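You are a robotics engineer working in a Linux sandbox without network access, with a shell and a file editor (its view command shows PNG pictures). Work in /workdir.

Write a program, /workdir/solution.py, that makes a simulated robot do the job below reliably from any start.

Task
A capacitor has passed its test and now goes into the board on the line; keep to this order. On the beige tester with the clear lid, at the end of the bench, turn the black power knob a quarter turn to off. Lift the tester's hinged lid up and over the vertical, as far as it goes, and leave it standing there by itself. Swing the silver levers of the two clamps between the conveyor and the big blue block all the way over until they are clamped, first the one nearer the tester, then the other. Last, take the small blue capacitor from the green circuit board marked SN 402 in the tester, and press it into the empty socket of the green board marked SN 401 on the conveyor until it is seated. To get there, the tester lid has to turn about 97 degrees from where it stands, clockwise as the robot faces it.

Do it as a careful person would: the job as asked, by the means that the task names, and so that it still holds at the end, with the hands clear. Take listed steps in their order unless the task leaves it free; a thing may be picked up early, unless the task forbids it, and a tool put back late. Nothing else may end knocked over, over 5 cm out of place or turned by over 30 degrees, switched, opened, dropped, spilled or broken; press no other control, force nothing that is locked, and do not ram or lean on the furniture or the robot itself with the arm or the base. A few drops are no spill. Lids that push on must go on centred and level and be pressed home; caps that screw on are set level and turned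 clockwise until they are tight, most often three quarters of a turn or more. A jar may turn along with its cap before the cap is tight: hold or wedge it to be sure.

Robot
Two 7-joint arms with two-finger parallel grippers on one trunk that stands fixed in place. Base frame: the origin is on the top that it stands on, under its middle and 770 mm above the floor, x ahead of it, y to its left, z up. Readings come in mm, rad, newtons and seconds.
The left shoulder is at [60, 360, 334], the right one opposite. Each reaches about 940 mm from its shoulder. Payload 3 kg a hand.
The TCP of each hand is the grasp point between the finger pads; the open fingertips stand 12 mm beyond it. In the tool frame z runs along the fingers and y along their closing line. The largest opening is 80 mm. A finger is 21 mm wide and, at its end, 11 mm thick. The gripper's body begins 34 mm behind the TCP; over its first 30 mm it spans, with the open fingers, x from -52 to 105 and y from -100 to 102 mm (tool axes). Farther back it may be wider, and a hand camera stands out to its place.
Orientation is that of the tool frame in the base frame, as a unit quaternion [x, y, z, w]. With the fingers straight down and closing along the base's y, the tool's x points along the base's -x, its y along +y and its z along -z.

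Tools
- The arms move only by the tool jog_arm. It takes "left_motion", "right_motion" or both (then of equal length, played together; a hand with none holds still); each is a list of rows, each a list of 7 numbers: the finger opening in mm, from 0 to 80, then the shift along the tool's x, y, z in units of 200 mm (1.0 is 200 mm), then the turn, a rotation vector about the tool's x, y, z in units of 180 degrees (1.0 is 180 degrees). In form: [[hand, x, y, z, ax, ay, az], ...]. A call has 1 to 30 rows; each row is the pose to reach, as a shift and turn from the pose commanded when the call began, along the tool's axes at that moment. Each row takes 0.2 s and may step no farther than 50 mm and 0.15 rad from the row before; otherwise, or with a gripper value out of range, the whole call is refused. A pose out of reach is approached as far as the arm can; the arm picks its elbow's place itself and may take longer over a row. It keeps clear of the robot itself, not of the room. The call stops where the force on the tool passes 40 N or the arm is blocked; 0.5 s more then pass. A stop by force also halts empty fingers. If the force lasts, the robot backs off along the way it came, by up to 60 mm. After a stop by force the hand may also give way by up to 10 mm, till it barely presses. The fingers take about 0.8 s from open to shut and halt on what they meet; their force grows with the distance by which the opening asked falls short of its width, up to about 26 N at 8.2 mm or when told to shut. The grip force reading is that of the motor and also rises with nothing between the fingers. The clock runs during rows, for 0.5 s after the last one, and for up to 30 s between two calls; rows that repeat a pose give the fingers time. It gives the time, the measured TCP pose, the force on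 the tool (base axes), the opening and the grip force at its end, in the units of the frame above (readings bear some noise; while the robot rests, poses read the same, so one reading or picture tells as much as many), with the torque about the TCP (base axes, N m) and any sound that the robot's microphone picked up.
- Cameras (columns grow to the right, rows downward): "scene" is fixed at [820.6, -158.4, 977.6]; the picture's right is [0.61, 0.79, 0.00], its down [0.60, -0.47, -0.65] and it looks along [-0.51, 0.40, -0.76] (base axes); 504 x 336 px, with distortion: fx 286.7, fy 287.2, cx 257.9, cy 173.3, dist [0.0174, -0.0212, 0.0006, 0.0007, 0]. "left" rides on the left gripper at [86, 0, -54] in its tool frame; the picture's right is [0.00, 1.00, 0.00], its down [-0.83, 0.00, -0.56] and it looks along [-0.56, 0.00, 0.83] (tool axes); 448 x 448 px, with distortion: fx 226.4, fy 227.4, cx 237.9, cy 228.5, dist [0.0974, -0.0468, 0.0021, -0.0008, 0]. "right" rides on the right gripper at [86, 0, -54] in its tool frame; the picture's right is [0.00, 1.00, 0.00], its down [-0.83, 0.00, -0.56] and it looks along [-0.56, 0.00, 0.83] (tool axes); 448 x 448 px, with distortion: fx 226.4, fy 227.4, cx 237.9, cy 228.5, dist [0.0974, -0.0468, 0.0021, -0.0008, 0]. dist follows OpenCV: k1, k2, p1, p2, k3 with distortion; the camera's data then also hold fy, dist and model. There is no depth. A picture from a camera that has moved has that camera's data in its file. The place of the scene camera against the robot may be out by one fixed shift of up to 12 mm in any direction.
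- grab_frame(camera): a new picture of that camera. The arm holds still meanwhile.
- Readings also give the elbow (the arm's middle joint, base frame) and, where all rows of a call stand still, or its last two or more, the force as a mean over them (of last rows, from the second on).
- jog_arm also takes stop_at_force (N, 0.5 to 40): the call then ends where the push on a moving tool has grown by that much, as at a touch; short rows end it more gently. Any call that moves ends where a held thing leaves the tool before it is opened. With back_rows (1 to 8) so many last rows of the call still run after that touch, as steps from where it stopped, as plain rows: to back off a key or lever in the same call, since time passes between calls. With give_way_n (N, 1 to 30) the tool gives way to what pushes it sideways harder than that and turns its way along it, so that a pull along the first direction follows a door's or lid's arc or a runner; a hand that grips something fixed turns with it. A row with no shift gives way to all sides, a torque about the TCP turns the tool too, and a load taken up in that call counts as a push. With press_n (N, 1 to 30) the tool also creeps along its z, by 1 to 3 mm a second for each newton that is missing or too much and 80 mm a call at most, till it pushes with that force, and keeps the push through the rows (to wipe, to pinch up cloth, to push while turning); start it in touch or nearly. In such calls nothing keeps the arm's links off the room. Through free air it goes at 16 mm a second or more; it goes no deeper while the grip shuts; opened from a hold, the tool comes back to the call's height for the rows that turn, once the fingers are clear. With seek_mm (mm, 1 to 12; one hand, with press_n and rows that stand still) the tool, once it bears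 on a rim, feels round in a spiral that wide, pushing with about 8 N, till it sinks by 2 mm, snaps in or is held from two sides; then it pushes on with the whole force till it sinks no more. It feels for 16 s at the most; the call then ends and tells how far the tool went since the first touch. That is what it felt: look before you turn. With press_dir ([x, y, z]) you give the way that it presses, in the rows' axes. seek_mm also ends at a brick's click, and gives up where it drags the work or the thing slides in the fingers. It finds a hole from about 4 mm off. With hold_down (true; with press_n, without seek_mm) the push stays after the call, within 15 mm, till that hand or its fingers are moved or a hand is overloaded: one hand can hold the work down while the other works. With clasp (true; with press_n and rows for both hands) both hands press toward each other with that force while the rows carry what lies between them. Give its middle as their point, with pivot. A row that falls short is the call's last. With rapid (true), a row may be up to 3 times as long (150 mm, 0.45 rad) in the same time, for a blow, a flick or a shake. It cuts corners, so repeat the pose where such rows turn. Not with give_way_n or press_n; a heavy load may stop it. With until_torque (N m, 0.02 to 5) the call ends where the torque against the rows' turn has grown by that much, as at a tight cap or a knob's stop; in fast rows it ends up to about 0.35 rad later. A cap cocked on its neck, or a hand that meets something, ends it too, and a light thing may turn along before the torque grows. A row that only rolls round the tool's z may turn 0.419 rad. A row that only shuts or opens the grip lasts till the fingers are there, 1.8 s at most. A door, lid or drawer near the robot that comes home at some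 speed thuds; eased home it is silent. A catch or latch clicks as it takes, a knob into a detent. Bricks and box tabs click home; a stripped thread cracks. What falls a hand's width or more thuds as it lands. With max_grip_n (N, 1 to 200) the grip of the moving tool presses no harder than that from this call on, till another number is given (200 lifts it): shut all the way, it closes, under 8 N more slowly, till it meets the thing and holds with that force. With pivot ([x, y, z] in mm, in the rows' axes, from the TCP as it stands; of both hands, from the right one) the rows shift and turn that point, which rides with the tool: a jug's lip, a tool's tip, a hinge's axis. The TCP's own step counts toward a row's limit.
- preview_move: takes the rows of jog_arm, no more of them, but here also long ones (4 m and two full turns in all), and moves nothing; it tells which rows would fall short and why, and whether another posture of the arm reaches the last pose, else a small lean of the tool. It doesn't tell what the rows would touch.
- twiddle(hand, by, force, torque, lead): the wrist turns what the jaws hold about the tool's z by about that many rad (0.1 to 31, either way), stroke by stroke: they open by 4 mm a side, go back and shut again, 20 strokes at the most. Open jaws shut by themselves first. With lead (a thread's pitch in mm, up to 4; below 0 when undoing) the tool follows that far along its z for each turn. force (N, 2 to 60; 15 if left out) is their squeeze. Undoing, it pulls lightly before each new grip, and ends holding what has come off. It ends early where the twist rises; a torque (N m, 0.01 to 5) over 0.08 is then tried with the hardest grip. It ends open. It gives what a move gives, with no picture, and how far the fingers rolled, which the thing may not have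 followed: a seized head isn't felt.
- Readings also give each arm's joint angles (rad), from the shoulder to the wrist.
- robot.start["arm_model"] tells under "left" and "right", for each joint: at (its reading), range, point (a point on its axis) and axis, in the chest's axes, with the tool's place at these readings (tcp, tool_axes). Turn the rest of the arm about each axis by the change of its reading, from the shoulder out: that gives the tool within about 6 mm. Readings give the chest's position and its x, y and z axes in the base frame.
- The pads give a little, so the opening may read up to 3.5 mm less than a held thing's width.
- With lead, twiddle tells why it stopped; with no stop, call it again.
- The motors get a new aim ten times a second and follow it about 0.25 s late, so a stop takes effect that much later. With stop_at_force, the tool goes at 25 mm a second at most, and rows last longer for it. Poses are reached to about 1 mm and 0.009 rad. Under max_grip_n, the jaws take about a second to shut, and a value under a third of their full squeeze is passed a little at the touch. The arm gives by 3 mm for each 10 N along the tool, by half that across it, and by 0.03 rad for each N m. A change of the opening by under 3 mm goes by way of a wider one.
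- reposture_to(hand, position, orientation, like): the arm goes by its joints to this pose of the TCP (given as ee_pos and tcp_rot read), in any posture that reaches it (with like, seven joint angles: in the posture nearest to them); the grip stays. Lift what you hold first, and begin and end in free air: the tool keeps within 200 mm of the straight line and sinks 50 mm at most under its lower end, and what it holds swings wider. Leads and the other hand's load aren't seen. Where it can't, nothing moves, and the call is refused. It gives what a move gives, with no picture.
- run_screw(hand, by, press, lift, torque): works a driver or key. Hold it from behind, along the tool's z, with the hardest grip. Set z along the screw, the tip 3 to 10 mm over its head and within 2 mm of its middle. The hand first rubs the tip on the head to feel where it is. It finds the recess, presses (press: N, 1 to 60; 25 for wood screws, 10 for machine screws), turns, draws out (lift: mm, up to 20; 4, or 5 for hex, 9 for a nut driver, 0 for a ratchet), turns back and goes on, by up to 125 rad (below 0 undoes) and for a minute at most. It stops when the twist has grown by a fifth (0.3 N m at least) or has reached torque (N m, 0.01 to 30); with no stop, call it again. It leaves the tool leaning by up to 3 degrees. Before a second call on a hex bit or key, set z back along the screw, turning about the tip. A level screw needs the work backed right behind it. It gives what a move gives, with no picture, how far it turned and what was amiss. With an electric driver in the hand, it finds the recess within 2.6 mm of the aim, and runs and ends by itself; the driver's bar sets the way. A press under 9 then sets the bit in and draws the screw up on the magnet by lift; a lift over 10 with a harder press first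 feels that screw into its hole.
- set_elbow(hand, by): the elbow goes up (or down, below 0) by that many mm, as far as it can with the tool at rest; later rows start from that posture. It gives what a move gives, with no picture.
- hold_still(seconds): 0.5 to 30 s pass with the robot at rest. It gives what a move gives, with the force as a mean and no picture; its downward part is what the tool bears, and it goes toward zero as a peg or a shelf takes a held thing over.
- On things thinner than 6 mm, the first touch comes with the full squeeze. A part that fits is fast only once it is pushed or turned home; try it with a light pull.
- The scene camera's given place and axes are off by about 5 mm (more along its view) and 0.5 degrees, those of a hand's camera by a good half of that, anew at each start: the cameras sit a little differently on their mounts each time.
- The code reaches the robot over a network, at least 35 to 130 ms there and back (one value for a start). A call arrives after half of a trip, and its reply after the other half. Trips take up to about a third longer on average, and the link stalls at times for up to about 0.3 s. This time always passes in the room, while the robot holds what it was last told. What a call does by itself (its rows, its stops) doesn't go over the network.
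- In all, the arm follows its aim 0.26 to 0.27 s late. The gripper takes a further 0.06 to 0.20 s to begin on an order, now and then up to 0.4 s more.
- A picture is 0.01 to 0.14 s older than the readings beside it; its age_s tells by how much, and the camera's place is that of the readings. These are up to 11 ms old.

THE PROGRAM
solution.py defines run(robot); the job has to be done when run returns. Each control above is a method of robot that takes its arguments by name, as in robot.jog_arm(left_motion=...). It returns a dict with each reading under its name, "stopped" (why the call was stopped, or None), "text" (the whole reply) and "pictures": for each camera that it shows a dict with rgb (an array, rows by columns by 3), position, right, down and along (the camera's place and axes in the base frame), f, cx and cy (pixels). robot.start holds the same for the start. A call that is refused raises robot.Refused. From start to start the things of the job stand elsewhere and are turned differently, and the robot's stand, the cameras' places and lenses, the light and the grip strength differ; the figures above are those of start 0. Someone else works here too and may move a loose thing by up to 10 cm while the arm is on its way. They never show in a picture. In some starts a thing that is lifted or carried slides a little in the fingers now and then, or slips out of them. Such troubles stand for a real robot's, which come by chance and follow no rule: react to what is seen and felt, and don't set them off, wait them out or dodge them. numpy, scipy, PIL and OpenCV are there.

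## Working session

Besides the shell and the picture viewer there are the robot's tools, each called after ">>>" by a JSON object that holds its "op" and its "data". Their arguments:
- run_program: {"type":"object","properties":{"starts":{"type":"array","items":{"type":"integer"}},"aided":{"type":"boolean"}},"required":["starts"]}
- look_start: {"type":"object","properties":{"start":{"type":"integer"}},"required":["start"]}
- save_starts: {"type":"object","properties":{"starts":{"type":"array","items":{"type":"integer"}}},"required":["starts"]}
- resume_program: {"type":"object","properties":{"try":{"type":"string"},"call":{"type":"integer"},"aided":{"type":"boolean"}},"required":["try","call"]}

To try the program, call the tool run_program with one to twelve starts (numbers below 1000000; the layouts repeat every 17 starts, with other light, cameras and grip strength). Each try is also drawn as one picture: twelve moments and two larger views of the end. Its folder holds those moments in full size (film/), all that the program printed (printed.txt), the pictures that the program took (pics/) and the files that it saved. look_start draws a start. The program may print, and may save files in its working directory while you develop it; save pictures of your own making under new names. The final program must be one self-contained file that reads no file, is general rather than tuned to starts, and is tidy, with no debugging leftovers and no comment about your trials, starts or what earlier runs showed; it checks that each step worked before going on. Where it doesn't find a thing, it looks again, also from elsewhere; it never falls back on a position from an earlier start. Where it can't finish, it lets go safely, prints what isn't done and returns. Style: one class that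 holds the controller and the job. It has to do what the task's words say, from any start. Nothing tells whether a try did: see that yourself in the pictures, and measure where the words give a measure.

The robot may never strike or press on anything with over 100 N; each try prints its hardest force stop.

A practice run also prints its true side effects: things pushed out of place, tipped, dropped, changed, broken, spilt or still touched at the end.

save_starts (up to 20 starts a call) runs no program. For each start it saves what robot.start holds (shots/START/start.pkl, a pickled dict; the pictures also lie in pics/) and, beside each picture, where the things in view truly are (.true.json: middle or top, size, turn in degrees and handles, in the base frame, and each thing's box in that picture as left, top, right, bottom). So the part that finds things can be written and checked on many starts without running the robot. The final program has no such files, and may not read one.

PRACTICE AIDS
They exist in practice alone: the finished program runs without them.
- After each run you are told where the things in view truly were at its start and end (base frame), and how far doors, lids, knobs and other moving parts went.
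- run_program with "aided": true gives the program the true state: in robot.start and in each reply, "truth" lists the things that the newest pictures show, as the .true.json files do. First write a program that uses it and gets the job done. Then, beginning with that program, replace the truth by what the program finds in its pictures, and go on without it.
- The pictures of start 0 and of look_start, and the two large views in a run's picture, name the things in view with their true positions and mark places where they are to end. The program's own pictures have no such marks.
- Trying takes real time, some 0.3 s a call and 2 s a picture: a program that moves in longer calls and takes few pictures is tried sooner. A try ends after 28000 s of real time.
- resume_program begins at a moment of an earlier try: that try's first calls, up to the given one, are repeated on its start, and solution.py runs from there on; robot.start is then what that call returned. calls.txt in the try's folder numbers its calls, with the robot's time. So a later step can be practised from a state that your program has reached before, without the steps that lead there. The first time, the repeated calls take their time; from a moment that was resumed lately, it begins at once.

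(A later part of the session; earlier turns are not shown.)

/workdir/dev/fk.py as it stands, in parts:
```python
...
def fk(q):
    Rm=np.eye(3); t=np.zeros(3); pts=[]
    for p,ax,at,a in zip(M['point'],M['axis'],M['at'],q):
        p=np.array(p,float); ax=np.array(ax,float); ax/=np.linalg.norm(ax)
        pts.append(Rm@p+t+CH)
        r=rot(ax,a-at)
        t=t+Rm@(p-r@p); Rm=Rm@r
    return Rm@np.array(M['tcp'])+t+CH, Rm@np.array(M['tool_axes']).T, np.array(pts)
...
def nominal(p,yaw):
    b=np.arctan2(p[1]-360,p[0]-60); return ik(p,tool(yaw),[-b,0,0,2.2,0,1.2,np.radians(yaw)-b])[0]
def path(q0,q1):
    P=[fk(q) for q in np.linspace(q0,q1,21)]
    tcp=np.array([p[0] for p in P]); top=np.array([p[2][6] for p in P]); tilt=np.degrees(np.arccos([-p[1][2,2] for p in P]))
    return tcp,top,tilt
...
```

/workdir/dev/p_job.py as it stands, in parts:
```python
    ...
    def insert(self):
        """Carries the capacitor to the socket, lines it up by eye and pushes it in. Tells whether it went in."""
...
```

```bash
cd /workdir && ls dev && cat dev/x_elbow.py && cat dev/p_motion.py
```

```text
base.py
calib.pkl
cam.py
e1.py
e10.py
e2.py
e3.py
e4.py
e5.py
e6.py
e7.py
e8.py
e9.py
ed.py
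fk.py
off.py
p_debug.py
p_find.py
p_job.py
p_models.py
p_motion.py
p_shapes.py
p_vision.py
vtest.py
x_drop.py
x_elbow.py
x_tmp.py

def run(robot):
    job = Job.__new__(Job)
    job.robot, job.readings = robot, dict(robot.start)
    job.aims = {side: job.hand(side) for side in SHOULDERS}
    job.opening, job.clicked, job.views, job.obstacles = 80.0, False, {}, []
    start = np.r_[job.aim[:2], SWING_HEIGHT, job.aim[3:]]
    job.follow([start, np.r_[start[:4], 0, 0]])
    for _ in range(2):
        r = robot.set_elbow(hand="left", by=300)
        job.readings.update(r); job.jogged([job.aim], "left", "ELBOW")
        print(r["text"][-200:])

class Job:
    """The controller of the arms and the job that they do."""

    def __init__(self, robot):
        self.robot = robot
        self.readings = dict(robot.start)
        self.aims = {side: self.hand(side) for side in SHOULDERS}
        self.opening = 80.0
        self.clicked = False
        self.mount = np.zeros(6)
        self.tester = self.board = None
        self.views = {}
        self.obstacles = []
        self.first = {side: self.develop(robot.start["pictures"][side], side) for side in SHOULDERS}

    # ------------------------------------------------------------------ motion

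    @property
    def aim(self):
        """The pose that the left hand was last told; it stands within about a millimetre of it."""
        return self.aims["left"]

    def hand(self, side="left"):
        rotation = Rotation.from_quat(self.readings[side + "_tcp_rot"]).as_matrix()
        return pose_of(self.readings[side + "_ee_pos"], rotation @ turn(Y, 180))

    def gap(self):
        return self.readings["left_finger_gap"]

    def force(self):
        return np.array(self.readings["left_force"])

    def twist(self):
        return self.readings["left_torque"][2]

    def jog(self, poses, side="left", **options):
        """One call of the arm through these poses. Gives why it was stopped, or None."""
        start = self.aims[side]
        back = tool_axes(start).T
        rows = [[self.opening if side == "left" else 80.0, *(back @ (pose[:3] - start[:3]) / 200).tolist(),
                 *(Rotation.from_matrix(back @ tool_axes(pose)).as_rotvec() / np.pi).tolist()] for pose in poses]
        reply = self.robot.jog_arm(**{side + "_motion": rows}, **options)
        self.readings.update(reply)
        self.clicked |= "click" in (reply.get("heard") or "")
        miss, way = self.hand(side) - poses[-1], np.linalg.norm(poses[-1][:3] - start[:3])
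        loaded = np.linalg.norm(reply[side + "_force"]) > 2.5 or np.linalg.norm(reply[side + "_torque"]) > 0.12
        if reply["stopped"] or "press_n" in options or (np.linalg.norm(miss[:3]) > 5 and not loaded):
            trust = 1.0
        else:
            trust = 0.0 if loaded or way < 1.5 else min(0.25 + way / 600, 0.7)
        self.aims[side] = poses[-1] + trust * miss
        self.jogged(poses, side, options)  #D
        return reply["stopped"]

    def follow(self, poses, step=40.0, side="left", **options):
        """Moves the hand through these poses, however far apart. Gives why it was stopped, or None."""
        poses = list(poses)
        while poses:
            route = [self.aims[side]]
            for pose in poses:
                change = pose - route[-1]
                count = np.ceil(max(np.linalg.norm(change[:3]) / step, abs(change[3:]).sum() / 7.5, 1))
                route.extend(np.linspace(route[-1], pose, int(count) + 1)[1:])
            route, poses = route[:23], route[23:]
            easing = [0.2 * route[-2] + 0.8 * route[-1], route[-1], route[-1]]
            stopped = self.jog(route[1:-1] + easing, side, **options)
            if stopped:
                return stopped
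        return None

    def room(self, pose):
        """How far the hand at a pose stays off the obstacles, and its wrist outside the arm's least reach."""
        x, y, z = place(pose, WRIST) - SHOULDERS["left"]
        gaps = [np.linalg.norm([x, y, max(z, 0)]) - LEAST_REACH]
        for frame, boxes in self.obstacles:
            points = place(chain(inverse(frame), pose), HAND)
            gaps += [np.maximum(low - points, points - high).max(1).min() for low, high in boxes]
        return min(gaps)

    def reposture(self, pose):
        """Goes to a pose by the joints, into the posture with the elbow up. Gives why it was stopped, or None."""
        bearing = np.radians(bearing_of(pose))
        try:
            self.readings.update(self.robot.reposture_to(
                hand="left", position=pose[:3].tolist(),
                orientation=Rotation.from_matrix(tool_axes(pose)).as_quat().tolist(),
                like=[-bearing, 0, 0, 2.2, 0, 1.2, np.radians(pose[3]) - bearing]))
        except self.robot.Refused:
            self.note("REFUSED", pose)  #D
            return self.follow([pose])
        self.aims["left"] = self.hand()
        self.jogged([pose], "left", "REPOSTURE")  #D
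        return self.readings["stopped"]

    def go_round(self, goal):
        """Swings close round the shoulder to over a pose. Gives why it was stopped, or None.

        That keeps what is carried over the bench, and the wrist under the beam of the line. An arm whose second
        joint leans back would rise as it changes its posture far out, so it is drawn in first.
        """
        start = np.r_[self.aim[:2], SWING_HEIGHT, self.aim[3:]]
        ends = [np.clip(bearing_of(pose), *SWING_BEARINGS) for pose in (start, goal)]
        drawn_in = at_bearing(ends[0], DRAWN_IN, SWING_HEIGHT) if self.readings["left_joint angles"][1] < 0 else start[:3]
        stopped = self.follow([start, np.r_[drawn_in, start[3], 0, 0]])
        for bearing, yaw in np.linspace([ends[0], start[3]], [ends[1], goal[3]], 2 + int(np.ptp(ends) // 70))[1:]:
            stopped = stopped or self.reposture(np.r_[at_bearing(bearing, SWING_RADIUS, SWING_HEIGHT), yaw, 0, 0])
        return stopped or self.reposture(raised(goal, max(SWING_HEIGHT - goal[2], 0)))

    def go_over(self, goal, height):
        """Goes up, across at this height or where there is room, and down. Gives why it was stopped, or None."""
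        across = np.array([self.aim, goal])
        across[:, 2] = max(*across[:, 2], height)
        while across[0, 2] < SWING_HEIGHT and min(map(self.room, np.linspace(*across, 7))) < 0:
            across[:, 2] += 20
            self.note("higher", across[0, 2])  #D
        return self.follow([*across, goal])

    def travel(self, goal, height=0.0):
        """Goes to a pose through free air; round the shoulder if the way is long or the arm doesn't get there."""
        for again in (False, True):
            far = again or np.linalg.norm(goal[:2] - self.aim[:2]) > LONG_WAY
            stopped = (far and self.go_round(goal)) or self.go_over(goal, height) or ""
            if "force" in stopped or (again and "blocked" in stopped):
                raise RuntimeError("something is in the arm's way")
            if "left the tool" in stopped or np.linalg.norm(self.aim[:3] - goal[:3]) < 15:
                return

    def fingers(self, opening):
        """Opens or shuts the fingers where the hand is. Gives the gap that they come to."""
        self.opening = float(opening)
        self.jog([self.aim])
        return self.gap()

    def take_hold(self, pose, opening, least, most):
        """Comes down along the fingers and grips. Tells whether they hold a thing of a width in this range."""
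        self.opening = float(opening)
        self.travel(backed(pose, 35))
        self.follow([backed(pose, 18)], step=10, stop_at_force=8)
        if np.linalg.norm(self.aim[:3] - pose[:3]) < 22 and not self.follow([pose], step=10, stop_at_force=8):
            if least < self.fingers(0) < most:
                return True
        self.let_go(opening)
        return False

    def let_go(self, opening, distance=60.0):
        """Opens the fingers and draws them off along their length."""
        self.fingers(opening)
        self.follow([backed(self.aim, distance)], step=20)

    def turn_home(self, arc, angle, beyond):
        """Turns what is held along an arc (a pose for each angle) to 0, and on till it clicks and meets its stop."""
        stopped, past_click = self.follow([arc(a) for a in [*np.arange(angle, -6, 4)[1:], -3, 0]]), 0
        for extra in np.arange(2, beyond, 2):
            if stopped or past_click == 3 or np.linalg.norm(self.force()) > 20 or abs(self.twist()) > 0.75:
                return
            past_click += self.clicked
            stopped = self.jog([arc(extra)] * 2)
```

```bash
cd /workdir && cat dev/p_job.py
```

```text
    # ------------------------------------------------------------------ the steps

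    def turn_over(self, views, shape, pivot, grip, width, swing):
        """Turns a knob or lever, which swings this far about the upright, till it is home. Tells whether it is."""
        def arc(a):
            return chain(pivot, np.r_[turn(Z, a) @ grip, a, 0, 0])

        turns, self.clicked = 0, False
        for attempt in range(5):
            angle = self.swing(views, shape, pivot, 3, np.arange(-swing - 9, 12, 3))
            if angle is not None and abs(angle) < (8 if turns > 1 else 5 * self.clicked):
                return True
            if angle is not None and attempt < 4 and self.take_hold(arc(angle), 3 * width, width - 4.5, width + 2.5):
                self.turn_home(arc, angle, swing / 4)
                self.let_go(3 * width, 45)
                turns += 1
            self.opening = 80.0
            views = [self.look(pivot, pivot[3] - 20 * attempt, 165)]
        return False

    def switch_off(self):
        self.find_tester()
        if not self.turn_over(self.views["tester"][-1:], POINTER, self.tester, KNOB_GRIP, 10, 90):
            raise RuntimeError("the knob doesn't stand at OFF")

    def lid_grip(self, angle):
        """The hand's pose on the handle with the lid at this angle; it leans less than the lid does."""
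        position = HINGE + turn(Y, angle) @ HANDLE_GRIP
        return chain(self.tester, pose_of(position, turn(Y, 0.45 * angle) @ turn(Z, 90)))

    def lift_lid(self, angle):
        """Swings the lid, held at this angle, on till it meets its stop."""
        if self.follow([self.lid_grip(a) for a in [*np.arange(angle, LID_OPEN - 5, 3)[1:], max(angle, LID_OPEN - 3)]]):
            return
        for _ in range(3):
            x, _, z = place(inverse(self.tester), self.hand()[:3]) - HINGE
            angle = np.degrees(np.arctan2(HANDLE_GRIP[2], HANDLE_GRIP[0]) - np.arctan2(z, x))
            self.note("lid by hand", angle)  #D
            if angle > LID_OPEN - 0.7:
                return
            self.follow([self.lid_grip(a) for a in np.arange(angle + 1, LID_OPEN + 4)], stop_at_force=10)

    def open_lid(self):
        hinge = chain(self.tester, np.r_[HINGE, NONE])
        views = self.views["tester"][:4]
        for attempt in range(5):
            angle = self.swing(views, HANDLE, hinge, 4, np.arange(-2, 104, 0.5))
            if angle is not None and angle > LID_OPEN - 2:
                return
            if angle is not None and attempt < 4:
                self.travel(backed(self.lid_grip(angle), 60), SWING_HEIGHT * (attempt > 0))
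                if self.take_hold(self.lid_grip(angle), 30, 5.5, 12.5):
                    self.lift_lid(angle)
                    self.let_go(26)
                views = [self.look()]
            else:
                if attempt % 2:
                    self.travel(backed(self.lid_grip(LID_OPEN), 90), SWING_HEIGHT)
                    views = [self.look()]
                else:
                    views = [self.look(place(hinge, [-110, 0, 80]), hinge[3] + 90, 320)]
        raise RuntimeError("the lid doesn't stand open")

    def close_clamps(self):
        self.opening = 80.0
        self.find_board()
        for foot in self.find_levers():
            if not self.turn_over(self.views["clamps"], LEVER, foot, LEVER_GRIP, 6.5, 58):
                raise RuntimeError("a clamp's lever isn't all the way over")

    def holding(self):
        """Whether the capacitor is held by its ends."""
        return self.gap() > CAPACITOR_LENGTH - 6

    def choose_grip(self, capacitor, misses):
        """The hand's pose on the capacitor, or None if it has moved since it was measured, and the pitch at which
        to lay it out on the bench, or None if it lies free with its print up and so can go into the socket."""
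        grip, ways = raised(capacitor, CAPACITOR_GRIP), ROLLS_ON + FETCHES
        if misses < 2 and self.room(grip) > 0:
            self.opening = 70.0
            self.travel(raised(grip, 35))
            view = self.look()
            self.note("still there", self.agreement([view], OVER_RIM, capacitor, 4.0))  #D
            if self.agreement([view], OVER_RIM, capacitor, 4.0) < 0.4:
                return None, None
            if self.printed(view, capacitor, Z):
                return grip, None
            if self.printed(view, capacitor, -X):
                ways = ROLLS_BACK + FETCHES
        elif misses < 2:
            ways = FETCHES
        grips = [(backed(np.r_[capacitor[:3] + 3 * Z, wrap(capacitor[3] + swivel), first, 0], CAPACITOR_GRIP), last)
                 for swivel, first, last in ways]
        grips = [(grip, last) for grip, last in grips
                 if abs(grip[3] - easy_yaw(grip)) < 105 and min(self.room(grip), self.room(backed(grip, 35))) > 0]
        if not grips:
            raise RuntimeError("the capacitor lies where the hand can't get at it")
        self.note("grips", len(grips), *grips[3 * max(misses - 2, 0) % len(grips)])  #D
        return grips[3 * max(misses - 2, 0) % len(grips)]

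    def lay_out(self, pitch):
        """Sets the capacitor down on the bare bench with the hand at this pitch; tilted far, it tips onto its next face."""
        bearing, distance = BARE_BENCH
        spot = np.r_[at_bearing(bearing, distance, 14), bearing + 90 * (not self.holding()), pitch, 0]
        self.travel(raised(spot, 40), self.aim[2] + 20)
        if self.gap() > CAPACITOR_LEAST:
            self.follow([spot], step=4, stop_at_force=4)

    def insert(self):
        """Carries the capacitor to the socket, lines it up by eye and pushes it in. Tells whether it went in."""
        def over(height, shift=(0, 0)):
            return chain(chain(self.board, SEATED + np.r_[shift, height, NONE]), inverse(held))

        held = np.r_[-CAPACITOR_GRIP * Z, NONE]
        for height, shift in [(40, (0, 0)), *((12, shift) for shift in PROBES)]:
            if self.holding():
                self.travel(over(height))
            if not self.holding():
                return False
            view = self.look()
            agreement, board = self.best_fit([view], BOARD, [self.board], [5, 5, 0, 2, 0, 0])
            self.note("board", agreement, board)  #D
            if agreement > 0.55:
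                self.board = board
            if agreement > 0.55 or not self.came_along(view, height, agreement):
                now = self.in_hand(view, held)
                if now is None:
                    continue
                slid, held = np.linalg.norm(now[:3] - held[:3]), now
                if height > 20 or slid > 1.5:
                    continue
            if self.push_in(over(0, shift)):
                return True
        return False

    def push_in(self, goal):
        """Pushes the held capacitor down to this pose of the hand; backs off a rim. Tells whether it got there."""
        self.follow([raised(goal, 9)])
        if self.follow([raised(goal, -3)], step=3, stop_at_force=7) and self.hand()[2] > goal[2] + 2:
            self.note("touch", self.hand()[2] - goal[2])  #D
            self.follow([raised(self.aim, -6)], step=2)
        self.note("depth", self.hand()[2] - goal[2])  #D
        if self.hand()[2] < goal[2] + 3:
            return True
        self.follow([raised(self.hand(), 6)])
        return False

    def came_along(self, view, height, agreement):
        """Whether the board is seen better at this height, hanging on the capacitor that is already in its socket."""
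        self.note("hanging", *self.best_fit([view], BOARD, [raised(self.board, height)], [10, 10, 2, 5, 5, 5]))  #D
        return self.best_fit([view], BOARD, [raised(self.board, height)], [10, 10, 2, 5, 5, 5])[0] > max(agreement, 0.45)

    def press_home(self):
        """Presses on the capacitor's top with the shut fingertips. Tells whether it is felt to be down on its seat."""
        top = chain(self.board, SEATED + np.r_[(11 + FINGERTIP) * Z, NONE])
        top[3:] = wrap(top[3], 180), 0, 0
        self.travel(raised(top, 15))
        self.fingers(0)
        home = False
        if self.follow([raised(top, -3)], step=4, stop_at_force=5):
            self.follow([raised(self.aim, -6)], step=2)
            self.note("top", self.hand()[2] - top[2])  #D
            home = self.hand()[2] < top[2] + 2
        self.follow([raised(self.aim, 8), raised(self.aim, 30)], step=8)
        return home

    def in_socket(self, capacitor):
        offset = chain(inverse(chain(self.board, SEATED)), capacitor)
        self.note("offset", offset)  #D
        return np.linalg.norm(offset[:2]) < 4 and offset[2] < 3.5 and abs(wrap(offset[3], 180)) < 6

    def move_capacitor(self):
        self.obstacles = [(np.zeros(6), BENCH_BOXES), (self.tester, TESTER_BOXES), (self.board, LINE_BOXES),
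                          (chain(self.tester, np.r_[HINGE, 0, LID_OPEN, 0]), LID_BOXES)]
        capacitor, misses = self.find_capacitor(chain(self.tester, np.r_[PANEL + 13 * Z, NONE]), True), 0
        for _ in range(14):
            grip, pitch = self.choose_grip(handy(capacitor), misses)
            if grip is None or not self.take_hold(grip, 70, CAPACITOR_LEAST, CAPACITOR_LENGTH + 8):
                capacitor, misses = self.find_capacitor(capacitor, True), misses + 1
                continue
            inserted = False
            if not self.follow([raised(grip, 12)], step=4):
                inserted = self.insert() if pitch is None and self.holding() else self.lay_out(pitch or 0)
            near, known = backed(self.hand(), -CAPACITOR_GRIP), self.gap() > CAPACITOR_LEAST
            self.let_go(66, 30)
            capacitor, misses = chain(self.board, SEATED) if inserted else self.find_capacitor(near, known), 0
            if self.in_socket(capacitor):
                home = self.press_home()
                capacitor = self.find_capacitor(capacitor, True)
                if home and self.in_socket(capacitor):
                    return
        raise RuntimeError("the capacitor isn't seated")

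    def run(self):
        steps = [("switching the tester off", self.switch_off), ("opening the lid", self.open_lid),
                 ("closing the clamps", self.close_clamps), ("seating the capacitor", self.move_capacitor)]
        done = 0
        try:
            self.follow([np.r_[SHOULDERS["right"][:2] + [340, 0], max(self.hand("right")[2], 420), NONE]], side="right")
            for _, step in steps:
                self.note("==", _)  #D
                step()
                done += 1
            print("The job is done.")
        except (RuntimeError, self.robot.Refused) as trouble:
            print(f"Stopped, because {trouble}. Not done:", ", ".join(name for name, _ in steps[done:]))
        self.let_go(80)


def run(robot):
    Job(robot).run()
```

>>> {"op": "resume_program", "data": {"try": "028_start46", "call": 31}}

```text
start 46: the program ran to its end; ended at 72 s after 3 calls; force stops 0; side effects: none; picture: runs/029_start46/film.png
truly, at the start (base frame, mm): tester power switch middle [45.0, 800.0, 70.0], turned to 90.0 degrees (shut 0.0, open 90.0); tester lid middle [200.0, 710.0, 94.0], turned to -0.0 degrees (shut 0.0, open 100.0); left swing clamp middle [664.0, 151.0, 199.0], turned to 0.0 degrees (shut 0.0, open 58.0); right swing clamp middle [664.0, 23.0, 198.0], turned to 0.0 degrees (shut 0.0, open 58.0); blue capacitor middle [67.0, 710.0, 73.0], turned -90.0 degrees; board SN 401 socket top [574.0, 74.0, 157.0], turned -90.0 degrees; circuit board middle [574.0, 74.0, 159.0], turned -90.0 degrees; board carrier middle [574.0, 74.0, 156.0], turned -90.0 degrees; circuit board middle [67.0, 710.0, 64.0], turned -90.0 degrees; test button middle [48.0, 615.0, 65.0], slid to -0.0 (shut 0.0, open 3.0)
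truly, at the end (base frame, mm): tester power switch middle [45.0, 800.0, 70.0], turned to 0.0 degrees (shut 0.0, open 90.0); tester lid middle [326.0, 710.0, 152.0], turned to 100.0 degrees (shut 0.0, open 100.0); left swing clamp middle [664.0, 151.0, 199.0], turned to 0.0 degrees (shut 0.0, open 58.0); right swing clamp middle [664.0, 23.0, 198.0], turned to 0.0 degrees (shut 0.0, open 58.0); blue capacitor middle [77.0, 712.0, 73.0], turned -86.0 degrees; board SN 401 socket top [574.0, 74.0, 157.0], turned -90.0 degrees; board carrier middle [574.0, 609.0, 156.0], turned -90.0 degrees; board carrier middle [574.0, -426.0, 156.0], turned -90.0 degrees; board tester plug middle [338.0, 980.0, 95.0], turned -90.0 degrees; small pin header middle [675.0, -358.0, 165.0], turned -115.0 degrees; small pin header middle [678.0, -382.0, 165.0], turned -68.0 degrees; small pin header middle [675.0, -430.0, 165.0], turned -74.0 degrees; small pin header middle [681.0, -406.0, 165.0], turned -71.0 degrees; circuit board middle [77.0, 712.0, 64.0], turned -86.0 degrees; small pin header middle [704.0, -362.0, 165.0], turned -77.0 degrees; small pin header middle [701.0, -410.0, 165.0], turned -83.0 degrees
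truly, parts that move: tester power switch turns from 0 (shut) to 90 (open) degrees: 90 at the start, -0 to 90 on the way, 0 at the end; tester lid turns from 0 (shut) to 100 (open) degrees: -0 at the start, -0 to 100 on the way, 100 at the end; left swing clamp turns from 0 (shut) to 58 (open) degrees: 0 at the start, 0 to 0 on the way, 0 at the end; right swing clamp turns from 0 (shut) to 58 (open) degrees: 0 at the start, 0 to 0 on the way, 0 at the end; test button slides from 0 (shut) to 3 (open) mm: -0 at the start, -0 to -0 on the way, -0 at the end; lamp switch turns from 0 (shut) to 90 (open) degrees: 0 at the start, 0 to 0 on the way, 0 at the end
les: [0.456, -0.738, -0.318, 2.335, -0.211, 1.522, 0.227]
right_elbow: [-67.6, -450.6, 623.8]
chest position: [-0.1, -0.0, 334.0]
chest axes: [[1.0, 0.0001, 0.0], [-0.0001, 1.0, 0.0], [0.0, 0.0, 1.0]]
oint angles: [0.456, -0.738, -0.318, 2.335, -0.211, 1.52, 0.227]
right_elbow: [-67.6, -450.6, 623.8]
chest position: [-0.1, -0.0, 334.0]
chest axes: [[1.0, 0.0, 0.0], [0.0, 1.0, 0.0], [0.0, 0.0, 1.0]]
```

```bash
cd /workdir && cat dev/fk.py; cat dev/p_debug.py; sed -n 1,200p dev/p_models.py; cat runs/028_start46/calls.txt | sed -n 25,45p
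```

```text
import pickle, numpy as np
from scipy.spatial.transform import Rotation as R
from scipy.optimize import least_squares
np.set_printoptions(precision=2,suppress=True,linewidth=200)
st=pickle.load(open('/workdir/shots/0/start.pkl','rb'))
M=st['arm_model']['left']; CH=np.array([0,0,334.])
def rot(ax,a):
    K=np.array([[0,-ax[2],ax[1]],[ax[2],0,-ax[0]],[-ax[1],ax[0],0]]); return np.eye(3)+np.sin(a)*K+(1-np.cos(a))*K@K
def fk(q):
    Rm=np.eye(3); t=np.zeros(3); pts=[]
    for p,ax,at,a in zip(M['point'],M['axis'],M['at'],q):
        p=np.array(p,float); ax=np.array(ax,float); ax/=np.linalg.norm(ax)
        pts.append(Rm@p+t+CH)
        r=rot(ax,a-at)
        t=t+Rm@(p-r@p); Rm=Rm@r
    return Rm@np.array(M['tcp'])+t+CH, Rm@np.array(M['tool_axes']).T, np.array(pts)
LO,HI=np.array(M['range']).T
def ik(pos,rt,like,w=0.02):
    like=np.array(like,float)
    def res(q):
        p,r,_=fk(q); return np.r_[(p-pos)/100,R.from_matrix(r@rt.T).as_rotvec()*3,w*(q-like)]
    s=least_squares(res,np.clip(like,LO+1e-3,HI-1e-3),bounds=(LO,HI)); return s.x,np.linalg.norm(s.fun[:6])
def tool(yaw,pitch=0,roll=0): return R.from_euler('ZYX',[yaw,pitch,roll],degrees=True).as_matrix()@R.from_euler('y',180,degrees=True).as_matrix()
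def atb(b,r,z): return np.array([60+r*np.cos(np.radians(b)),360+r*np.sin(np.radians(b)),z])
def nominal(p,yaw):
    b=np.arctan2(p[1]-360,p[0]-60); return ik(p,tool(yaw),[-b,0,0,2.2,0,1.2,np.radians(yaw)-b])[0]
def path(q0,q1):
    P=[fk(q) for q in np.linspace(q0,q1,21)]
    tcp=np.array([p[0] for p in P]); top=np.array([p[2][6] for p in P]); tilt=np.degrees(np.arccos([-p[1][2,2] for p in P]))
    return tcp,top,tilt
if __name__=='__main__':
    q0=[-2.42,-0.72,1.6,1.8,0.08,1.83,0.56]
    print(fk(q0)[0]); q1=nominal(np.array([577,-49,385.]),0); print(q1)
    tcp,top,tilt=path(q0,q1); print(np.c_[tcp,top,tilt].round())
    for H,Rr in ((300,300),(300,340),(320,300)):
      for b0,y0,b1,y1 in ((39,90,-38,0),(39,0,-38,0),(-34,0,55,25),(-45,-60,55,25),(55,25,-45,0)):
        out=[]
        for j3 in (-1.5,-1,-.5,0,.5,1,1.5):
            p=atb(b0,Rr,H); b=np.radians(b0)
            q0,e=ik(p,tool(y0),[-b-j3*0.8,-.8,j3,2.6,0,1.2,np.radians(y0)-b],0.1); q0,e=ik(p,tool(y0),q0,0.001)
            tcp,top,tilt=path(q0,nominal(atb(b1,Rr,H),y1))
            out.append(f"j3={q0[2]:.1f} e{e:.2f} z {tcp[:,2].min():.0f}..{tcp[:,2].max():.0f} x{tcp[:,0].max():.0f} t{tilt.max():.0f}")
        print(H,Rr,b0,y0,b1,' | '.join(out))

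import pickle, time
np.set_printoptions(precision=2, suppress=True, linewidth=200)
def _keep(self, picture, side):
    if getattr(self, 'offline', False): return
    self.n = getattr(self, 'n', 0) + 1
    d = dict(picture); d['cam'] = side
    for h in ('left', 'right'): d[h + '_p'] = np.array(self.readings[h + '_ee_pos']); d[h + '_q'] = np.array(self.readings[h + '_tcp_rot']); d[h + '_gap'] = self.readings[h + '_finger_gap']
    d['mount'] = self.mount.copy()
    pickle.dump(d, open(f'shot{self.n - 1:02d}.pkl', 'wb'))
    self.note('shot', self.n - 1)
def _note(self, *a):
    line = ' '.join(str(round(float(x), 2)) if isinstance(x, (float, np.floating)) else str(x) for x in a)
    if getattr(self, 'offline', False): print(line)
    else: open('log.txt', 'a').write(line + '\n')
def _jogged(self, poses, side, options):
    r = self.readings; self.calls = getattr(self, 'calls', 0) + 1
    self.note(f"  t={r['t']:.1f}", side[0], len(poses), self.hand(side).round(1), 'e', (self.hand(side) - poses[-1]).round(1), 'F', r[side + '_force'], 'T', r[side + '_torque'], 'g', r[side + '_finger_gap'], r[side + '_grip_force'], options or '', (r['stopped'] or '')[:400], r.pop('heard', '') or '', 'J', np.round(r[side + '_joint angles'], 2), 'E', np.round(r[side + '_elbow']), ('TEXT ' + r['text'].replace('\n', ' ')[:300]) if np.linalg.norm((self.hand(side) - poses[-1])[:3]) > 6 and not r['stopped'] else '')
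Job.keep, Job.note, Job.jogged = _keep, _note, _jogged

# The tester, about the foot of its knob; x runs toward the hinge.
TESTER_HEIGHT = 60.0
TESTER = np.vstack([
    patch(95, 215, -190, 10, 3.5, -1, foot=0.5, step=6), patch(98.3, 108, -130.4, -50, 3.9, 1, step=6),
    disc(0, 0, 14.8, 4.9, 1.5, -1), disc(2.9, -185.2, 10.2, 8, 6.5, 1, GREEN),
    edge((-36.2, -8, 0), (-36.2, 29, 0), X), edge((-35, 30, 0), (29, 30, 0), -Y),
    edge((-22.7, -203, 0), (-22.7, -175, 0), -X), edge((-13.3, -203, 0), (-13.3, -175, 0), X),
    edge((-22, -203.8, 0), (-14, -203.8, 0), -Y), edge((-45, -210, -3.5), (-45, 30, -3.5), X, hidden=-X, step=8),
    edge((-38, -219.6, -2.5), (60, -219.6, -2.5), Y, hidden=-Y, step=8),
    edge((-38, 39, -3.5), (60, 39, -3.5), -Y, hidden=Y, step=8)])
PANEL = np.array([30.0, -90, 0])
POINTER = patch(6, 18, -1.15, 1.15, 22, 1, step=1)     # as it lies at OFF
KNOB_GRIP = np.array([0.0, 0, 21])

# The lid's handle, about the hinge, with the lid shut.
HINGE = np.array([242.0, -90, 10])
HANDLE = stark(np.vstack([rod((-137, -35, 68), (-137, 35, 68), 4.9, -1),
                          *(rod((-137, y, 42), (-137, y, 56), 4.9, -1, step=2) for y in (-50, 50))]), 0.08)
HANDLE_GRIP = np.array([-137.0, -10, 68])
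LID_OPEN = 100.0

# The plates of the two clamps, about the foot of one lever; a lever about its foot, as it lies when clamped.
CLAMPS_OVER_BOARD = 40.0
LEVER_FEET = np.array([[0.0, 0, 0], [0, -127.1, -1]])
CLAMPS = stark(np.vstack([
    rows for (_, y, z), length in zip(LEVER_FEET, (57.4, 60.2)) for rows in (
        edge((32.5, y - 5, z), (32.5, y + 56, z), -X), edge((16, y - 6.8, z), (31, y - 6.8, z), Y, step=1.5),
        edge((-3, y + length, z), (31, y + length, z), -Y, step=2))]), 0.15)
LEVER = stark(rod((8, 0, 9.3), (24, 0, 17.3), 3.2, 1, step=1.5), 0.06)
LEVER_GRIP = np.array([19.0, 0, 19])

# A circuit board, about the middle of its socket's floor.
BOARD = np.vstack([
    patch(-34.5, -21.1, -73, -28.3, 0, 1), patch(-41, 41, -79, 79, 0, 1, GREEN, step=6),
    *(patch(*chip, 2, -1, foot=0) for chip in (
        (-8.3, 0.45, -63, -41), (11.85, 20.5, -63, -41), (22.8, 29.55, -9, 9.1), (-25.35, -18.55, 42.15, 58.2),
        (-5.8, 14, 42.2, 62.2)))])

# The capacitor, about its middle: its outline, the same with the gleam along its top's rounded edges,
# and the part of the outline that shows over a socket's rim.
CAPACITOR_LENGTH = 50.0
CAPACITOR_LEAST = 12.0     # a narrower gap between the fingers means that it isn't held
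OUTLINE = rounded_box((19, CAPACITOR_LENGTH, 22), 1.5, BLUE)
GLEAMING = np.vstack([OUTLINE, *(edge((9.5 * s, -20, 9.55), (9.5 * s, 20, 9.55), Z - s * X, seen=s * X, step=1.5)
                                 for s in (-1, 1))])
OVER_RIM = OUTLINE[OUTLINE[:, 2] > -5]
CAPACITOR_GRIP = 10.5
SEATED = np.array([0.0, 0, 11, 0, 0, 0])
PROBES = [(0, 0), (0, 0), (0, 0), (0.8, 0), (-0.8, 0), (0, 0.8), (0, -0.8), (0, 0)]     # aims about the socket's middle

# Ways to lay the capacitor out on the bench: the hand's yaw against it, its pitch on taking it and on letting go.
ROLLS_ON = [(0, 40, -20), (180, -20, 40)]
ROLLS_BACK = [(0, -20, 40), (180, 40, -20)]
FETCHES = [(swivel + flip, pitch, pitch) for swivel in (0, 90, 15, -15, 60, 120) for pitch in (0, 15, -15, 30, 45)
           for flip in (0, 180)]

# What the hand keeps clear of, as boxes between two corners with a margin round them: the bench, the tester
# with its knob and button, the lid, and the conveyor with the clamps and the blue block.
BENCH_BOXES = [((-2000, -2000, -100), (2000, 2000, 0))]
TESTER_BOXES = [((-50, -225, -60), (267, 44, 2)), ((-23, -23, 0), (23, 23, 25)), ((-12, -200, 0), (18, -170, 12))]
LID_BOXES = [((-175, -125, -20), (15, 125, 85))]
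LINE_BOXES = [((x, -1500, -300), (600, 1500, z)) for x, z in ((-100, 3), (45, 46), (85, 68), (225, 110))]

# The robot. The hand is its two open fingers, its body, its camera and the wrist.
SHOULDERS = {"left": np.array([60.0, 360, 334]), "right": np.array([60.0, -360, 334])}
HAND = np.vstack([filled(*box) for box in (
    ((-11, -48, -12), (11, -35, 34)), ((-11, 35, -12), (11, 48, 34)), ((-45, -102, 34), (52, 102, 125)),
    ((-105, -55, 34), (0, 55, 90)), ((-60, -60, 125), (60, 60, 270)))])
WRIST = 200 * Z
LEAST_REACH = 268.0
CAMERA = np.array([86.0, 0, -54])
MOUNT_LEEWAY = np.array([4, 4, 4, 0.3, 0.3, 0.3])
FINGER_WIDTH = 21.0
FINGERTIP = 12.0
LONG_WAY = 280.0
SWING_HEIGHT = 320.0
SWING_RADIUS = 250.0
SWING_BEARINGS = -60.0, 130.0
DRAWN_IN = 320.0
BARE_BENCH = -60.0, 370.0      # its bearing and distance from the left shoulder


def bearing_of(pose):
    x, y = pose[:2] - SHOULDERS["left"][:2]
    return np.degrees(np.arctan2(y, x))


def at_bearing(bearing, distance, height):
    return np.r_[(SHOULDERS["left"] + turn(Z, bearing) @ X * distance)[:2], height]


def easy_yaw(pose):
    """The middle of the yaws that the hand can take at a place."""
    return bearing_of(pose) / 2 - 20


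def handy(pose):
    """A pose set level and turned by half turns, so that the hand comes at it with ease."""
    return np.r_[pose[:3], wrap(pose[3] - easy_yaw(pose), 180) + easy_yaw(pose), 0, 0]
25 53.6 s jog_arm
26 59.0 s jog_arm
27 62.0 s jog_arm
28 63.7 s jog_arm
29 64.9 s jog_arm
30 66.5 s jog_arm
31 66.5 s grab_frame
32 74.5 s jog_arm
33 77.2 s reposture_to
34 79.6 s jog_arm
35 83.6 s reposture_to
36 85.5 s reposture_to
37 88.3 s reposture_to
38 89.9 s jog_arm
39 90.0 s grab_frame
40 104.3 s jog_arm
41 104.3 s grab_frame
42 107.6 s jog_arm
43 107.7 s grab_frame
44 111.7 s jog_arm
45 111.8 s grab_frame
```

```bash
cd /workdir && cat runs/029_start46/log.txt | cut -c1-330; grep -n "t=6[0-9]\.\|t=7[0-9]\.\|t=8[0-9]\." runs/028_start46/log.txt | cut -c1-400
```

```text
  t=69.3 l 12 [422.3 698.7 319.3  90.1  -0.1  -0.2] e [ 0.   0.  -0.7  0.1 -0.1 -0.2] F [0.1, -0.2, -0.1] T [0.02, 0.0, 0.0] g 79.9 0.1    J [ 0.9   0.72 -1.85  2.22  0.73  1.25  0.28] E [239. 260. 588.] 
  t=70.8 l 1 [422.  698.8 319.4  90.1  -0.1  -0.1] e [-0.3  0.1 -0.3  0.1 -0.   0. ] F [-0.1, -0.1, -0.2] T [-0.02, -0.02, -0.01] g 79.9 0.0 ELBOW   J [ 1.34  0.27 -2.14  2.26  0.26  1.04  0.62] E [138. 334. 648.] 
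  t=72.1 l 1 [422.1 698.6 319.5  90.1  -0.1  -0.1] e [-0.2 -0.1 -0.2  0.1 -0.   0. ] F [-0.1, -0.4, 0.1] T [-0.02, -0.01, 0.03] g 79.9 0.1 ELBOW   J [ 1.61  0.2  -2.39  2.26  0.16  1.02  0.7 ] E [112. 356. 656.] 
36:  t=62.0 l 12 [372.3 698.2 200.6  90.1   0.7  44. ] e [ 1.6 -1.8  1.9 -0.1  0.7  0.3] F [1.6, -8.6, 5.8] T [-0.21, 0.17, 0.0] g 9.7 39.1    J [ 0.59  1.08 -1.42  2.06  0.43  1.47  0.38] E [343. 271. 470.] 
38:  t=63.7 l 8 [379.3 698.4 195.6  90.2   0.6  45.8] e [-4.5 -1.7  6.6 -0.   0.6 -0.6] F [0.8, -0.2, 0.3] T [0.05, 0.01, -0.02] g 9.7 39.2 {'stop_at_force': 10} stopped in row 6 (left hand): the force on the tool changed by as much as was asked; the commanded pose now lies on the row's line, as far along as the tool got  J [ 0.57  1.09 -1.4   2.02  0.42  1.49  0.39] E [345. 276. 467.] 
40:  t=64.9 l 1 [379.4 698.4 195.6  90.2   0.6  45.8] e [0.1 0.  0.  0.  0.  0. ] F [-0.5, 0.0, 0.0] T [0.03, 0.0, 0.01] g 25.4 0.1    J [ 0.57  1.09 -1.4   2.02  0.42  1.49  0.39] E [345. 276. 467.] 
41:  t=66.5 l 5 [422.2 699.3 237.8  90.2   0.6  45.8] e [-0.1  0.3  0.4  0.   0.   0. ] F [0.8, -0.9, 0.0] T [0.01, 0.0, 0.04] g 25.4 0.0    J [ 0.52  1.07 -1.41  1.85  0.38  1.63  0.43] E [345. 288. 473.] 
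46:  t=74.5 l 12 [422.8 699.1 319.2  90.2  -0.1   0.1] e [ 0.5 -0.  -0.8 -0.  -0.1  0.1] F [-0.1, 0.3, -0.7] T [-0.02, 0.0, 0.01] g 80.0 0.0    J [ 0.88  0.76 -1.84  2.21  0.76  1.28  0.25] E [250. 258. 576.] 
47:  t=77.2 l 1 [391.  707.5 267.5  69.1  17.1   1.6] e [ 81.7 329.1 -52.5  23.7  17.1   1.6] F [0.9, -0.4, 0.4] T [-0.03, 0.04, -0.04] g 80.0 0.0 REPOSTURE stopped (left hand): the arm was blocked (hand on something outside); the commanded pose is now the measured one  J [ 0.59  0.44 -1.53  2.13  0.48  1.35  0.  ] E [218. 352. 620.] 
48:  t=79.6 l 7 [391.4 708.1 319.4  69.    0.2  -0. ] e [ 0.4  0.6 -0.6 -0.1  0.2 -0. ] F [0.2, -1.1, -0.7] T [-0.02, -0.03, 0.0] g 80.0 0.0    J [ 1.01  0.57 -1.94  2.28  0.58  1.17 -0.05] E [202. 279. 617.] 
49:  t=83.6 l 1 [308.5 385.7 319.8  34.6  -0.1   0.1] e [-0.2  0.1 -0.2 -0.2 -0.1  0.1] F [0.8, 0.1, 0.0] T [0.01, 0.03, -0.02] g 80.0 0.0 REPOSTURE   J [-0.1  -1.03 -0.    2.92 -0.    1.26  0.5 ] E [-167.  339.  561.] 
50:  t=85.5 l 1 [265.4 217.6 319.6   0.7  -0.3   0.1] e [-0.2 -0.2 -0.4  0.2 -0.3  0.1] F [0.3, -0.1, 0.8] T [-0.01, 0.0, -0.01] g 80.0 0.0 REPOSTURE   J [ 0.59 -1.03  0.02  2.92  0.01  1.25  0.61] E [-131.  486.  566.] 
51:  t=88.3 l 1 [578.6   1.3 375.2   0.5  -0.   -0. ] e [-0.2 -0.  -0.7 -0.1 -0.  -0. ] F [-0.1, 0.5, 0.6] T [0.02, 0.0, 0.0] g 80.0 0.1 REPOSTURE   J [ 0.58  0.23  0.02  1.66 -0.    1.25  0.62] E [185. 276. 623.] 
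52:  t=89.9 l 5 [578.3   1.3 376.3   0.5   0.   -0.1] e [-0.5 -0.   0.4 -0.1  0.  -0.1] F [-0.5, 0.9, -0.8] T [0.01, 0.02, 0.0] g 80.0 0.0    J [ 0.58  0.23  0.02  1.66 -0.    1.25  0.62] E [187. 277. 625.] 
```

```bash
cd /workdir && cat > /tmp/p1.py <<'E'
import sys; sys.path.insert(0,'dev')
from fk import *
hub=[-0.1,-1.03,0,2.92,0,1.26,0.5]
for q0 in ([0.88,0.76,-1.84,2.21,0.76,1.28,0.25],[1.34,0.27,-2.14,2.26,0.26,1.04,0.62],[1.61,0.2,-2.39,2.26,0.16,1.02,0.7]):
    tcp,top,tilt=path(q0,hub); print(np.c_[tcp,top,tilt].round()[::2].T)
    p,r,_=fk(q0)
    q1=nominal(p,90); print('in place',q1)
    tcp,top,tilt=path(q0,q1); print(np.c_[tcp,top,tilt].round()[::2].T)
E
python3 /tmp/p1.py; for r in runs/028_*; do grep -B1 -m1 REPOSTURE $r/log.txt | head -1 | cut -c1-60,150-260; done
```

```text
[[421. 398. 385. 380. 379. 376. 369. 356. 340. 323. 307.]
 [700. 669. 617. 557. 500. 452. 416. 391. 378. 376. 385.]
 [319. 239. 189. 170. 175. 198. 229. 260. 286. 305. 318.]
 [421. 405. 397. 396. 399. 399. 393. 379. 358. 333. 308.]
 [700. 692. 658. 612. 562. 516. 476. 443. 417. 398. 385.]
 [419. 336. 280. 252. 251. 271. 304. 342. 376. 402. 418.]
 [  0.  14.  26.  35.  41.  43.  41.  35.  26.  14.   0.]]
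in place [-0.76 -0.14  0.    2.27 -0.    1.01  0.82]
[[421. 398. 381. 372. 372. 378. 388. 399. 409. 417. 421.]
 [700. 710. 709. 702. 694. 687. 683. 685. 689. 695. 700.]
 [319. 260. 214. 183. 167. 165. 177. 201. 234. 275. 319.]
 [421. 407. 396. 390. 389. 394. 402. 409. 416. 419. 421.]
 [700. 721. 730. 730. 727. 722. 718. 715. 712. 708. 700.]
 [419. 359. 311. 277. 259. 257. 270. 296. 332. 374. 419.]
 [  0.   8.  15.  19.  22.  23.  22.  19.  14.   8.  nan]]
[[422. 416. 411. 407. 403. 396. 384. 368. 348. 328. 307.]
 [699. 653. 597. 539. 487. 444. 412. 391. 379. 377. 385.]
 [320. 246. 203. 189. 198. 222. 252. 281. 303. 315. 318.]
 [422. 425. 425. 424. 422. 415. 402. 382. 358. 332. 308.]
 [698. 671. 630. 583. 537. 497. 464. 436. 414. 396. 385.]
 [420. 345. 297. 277. 281. 304. 336. 369. 396. 413. 418.]
 [  0.  11.  21.  28.  33.  34.  33.  28.  21.  12.   0.]]
in place [-0.75 -0.14  0.    2.26 -0.    1.02  0.82]
[[422. 418. 414. 413. 413. 415. 418. 420. 422. 423. 422.]
 [699. 700. 699. 696. 694. 691. 691. 691. 694. 696. 699.]
 [320. 288. 263. 245. 236. 236. 244. 258. 277. 299. 320.]
 [422. 423. 423. 423. 423. 423. 424. 424. 424. 423. 422.]
 [698. 704. 707. 708. 708. 708. 707. 706. 705. 702. 699.]
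 [420. 388. 362. 344. 335. 334. 342. 357. 377. 399. 420.]
 [  0.   4.   7.   9.  10.  11.  10.   9.   6.   4.  nan]]
[[424. 419. 412. 406. 402. 396. 385. 369. 349. 328. 307.]
 [700. 652. 595. 535. 481. 438. 406. 386. 376. 375. 385.]
 [324. 245. 196. 178. 186. 212. 246. 279. 303. 316. 318.]
 [423. 428. 428. 427. 424. 417. 404. 384. 359. 332. 308.]
 [699. 669. 626. 578. 531. 491. 459. 433. 412. 395. 385.]
 [424. 343. 290. 266. 270. 294. 329. 366. 396. 414. 418.]
 [  1.  11.  21.  29.  34.  35.  34.  29.  22.  12.   0.]]
in place [-0.75 -0.14  0.    2.25 -0.    1.03  0.82]
[[424. 421. 419. 418. 418. 419. 421. 423. 425. 425. 424.]
 [700. 701. 700. 698. 696. 694. 693. 694. 696. 698. 700.]
 [324. 297. 274. 258. 249. 248. 255. 268. 286. 305. 324.]
 [423. 425. 426. 427. 427. 427. 427. 427. 426. 425. 424.]
 [699. 702. 705. 706. 707. 707. 707. 706. 705. 703. 700.]
 [424. 397. 374. 357. 348. 347. 354. 368. 385. 405. 424.]
 [  1.   3.   5.   7.   8.   9.   8.   7.   5.   3.  nan]]
  t=11.2 l 8 [370.6 442.9 319.3   0.    0.    0. ] e [ 1.3  0.73 -0.14  2.76 -0.1   1.11 -0.17] E [-89. 353. 624.] 
  t=88.4 l 12 [371.4 700.1 319.1  90.   -0.4   0.6] e [-0.2  -0.24 -0.1   2.37 -0.04  1.01  0.78] E [ 59. 368. 661.] 
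  t=83.9 l 12 [372.3 701.4 318.7  90.2  -0.3   0.2] e [-0.5 8 -0.24 -0.15  2.37 -0.05  1.01  0.78] E [ 55. 371. 660.] 
  t=82.0 l 12 [421.8 700.2 319.9  89.8  -0.   -0.2] e [-0.2 9 -0.16  0.52  2.26  0.09  1.02  0.74] E [106. 370. 656.] 
  t=85.0 l 12 [294.  576.6 319.2  89.6  -0.2   0.2] e [ 0.2 52 -0.95  0.7   2.73  0.57  1.28  0.31] E [105. 140. 568.] 
  t=74.5 l 12 [422.8 699.1 319.2  90.2  -0.1   0.1] e [ 0.5   0.76 -1.84  2.21  0.76  1.28  0.25] E [250. 258. 576.] 
  t=79.6 l 12 [371.7 699.9 319.8  90.    0.2   0. ] e [-0.2 0.25 -0.17  2.37 -0.04  1.01  0.78] E [ 56. 372. 662.] 
  t=74.2 l 12 [372.  647.9 319.   89.8   0.    0.2] e [-0.7 -0.39 -0.42  2.48 -0.18  1.03  0.97] E [  1. 376. 654.] 
  t=76.2 l 12 [369.1 699.1 319.3  90.2  -0.2   0.1] e [-1.4 9 -0.26 -0.13  2.38 -0.04  1.01  0.78] E [ 55. 367. 659.] 
  t=93.0 l 12 [368.7 650.2 319.1  90.   -0.4   0.1] e [-2.  -0.42 -0.52  2.48 -0.24  1.03  1.01] E [-10. 389. 652.] /workdir/dev/fk.py:29: RuntimeWarning: invalid value encountered in arccos
  tcp=np.array([p[0] for p in P]); top=np.array([p[2][6] for p in P]); tilt=np.degrees(np.arccos([-p[1][2,2] for p in P]))
```

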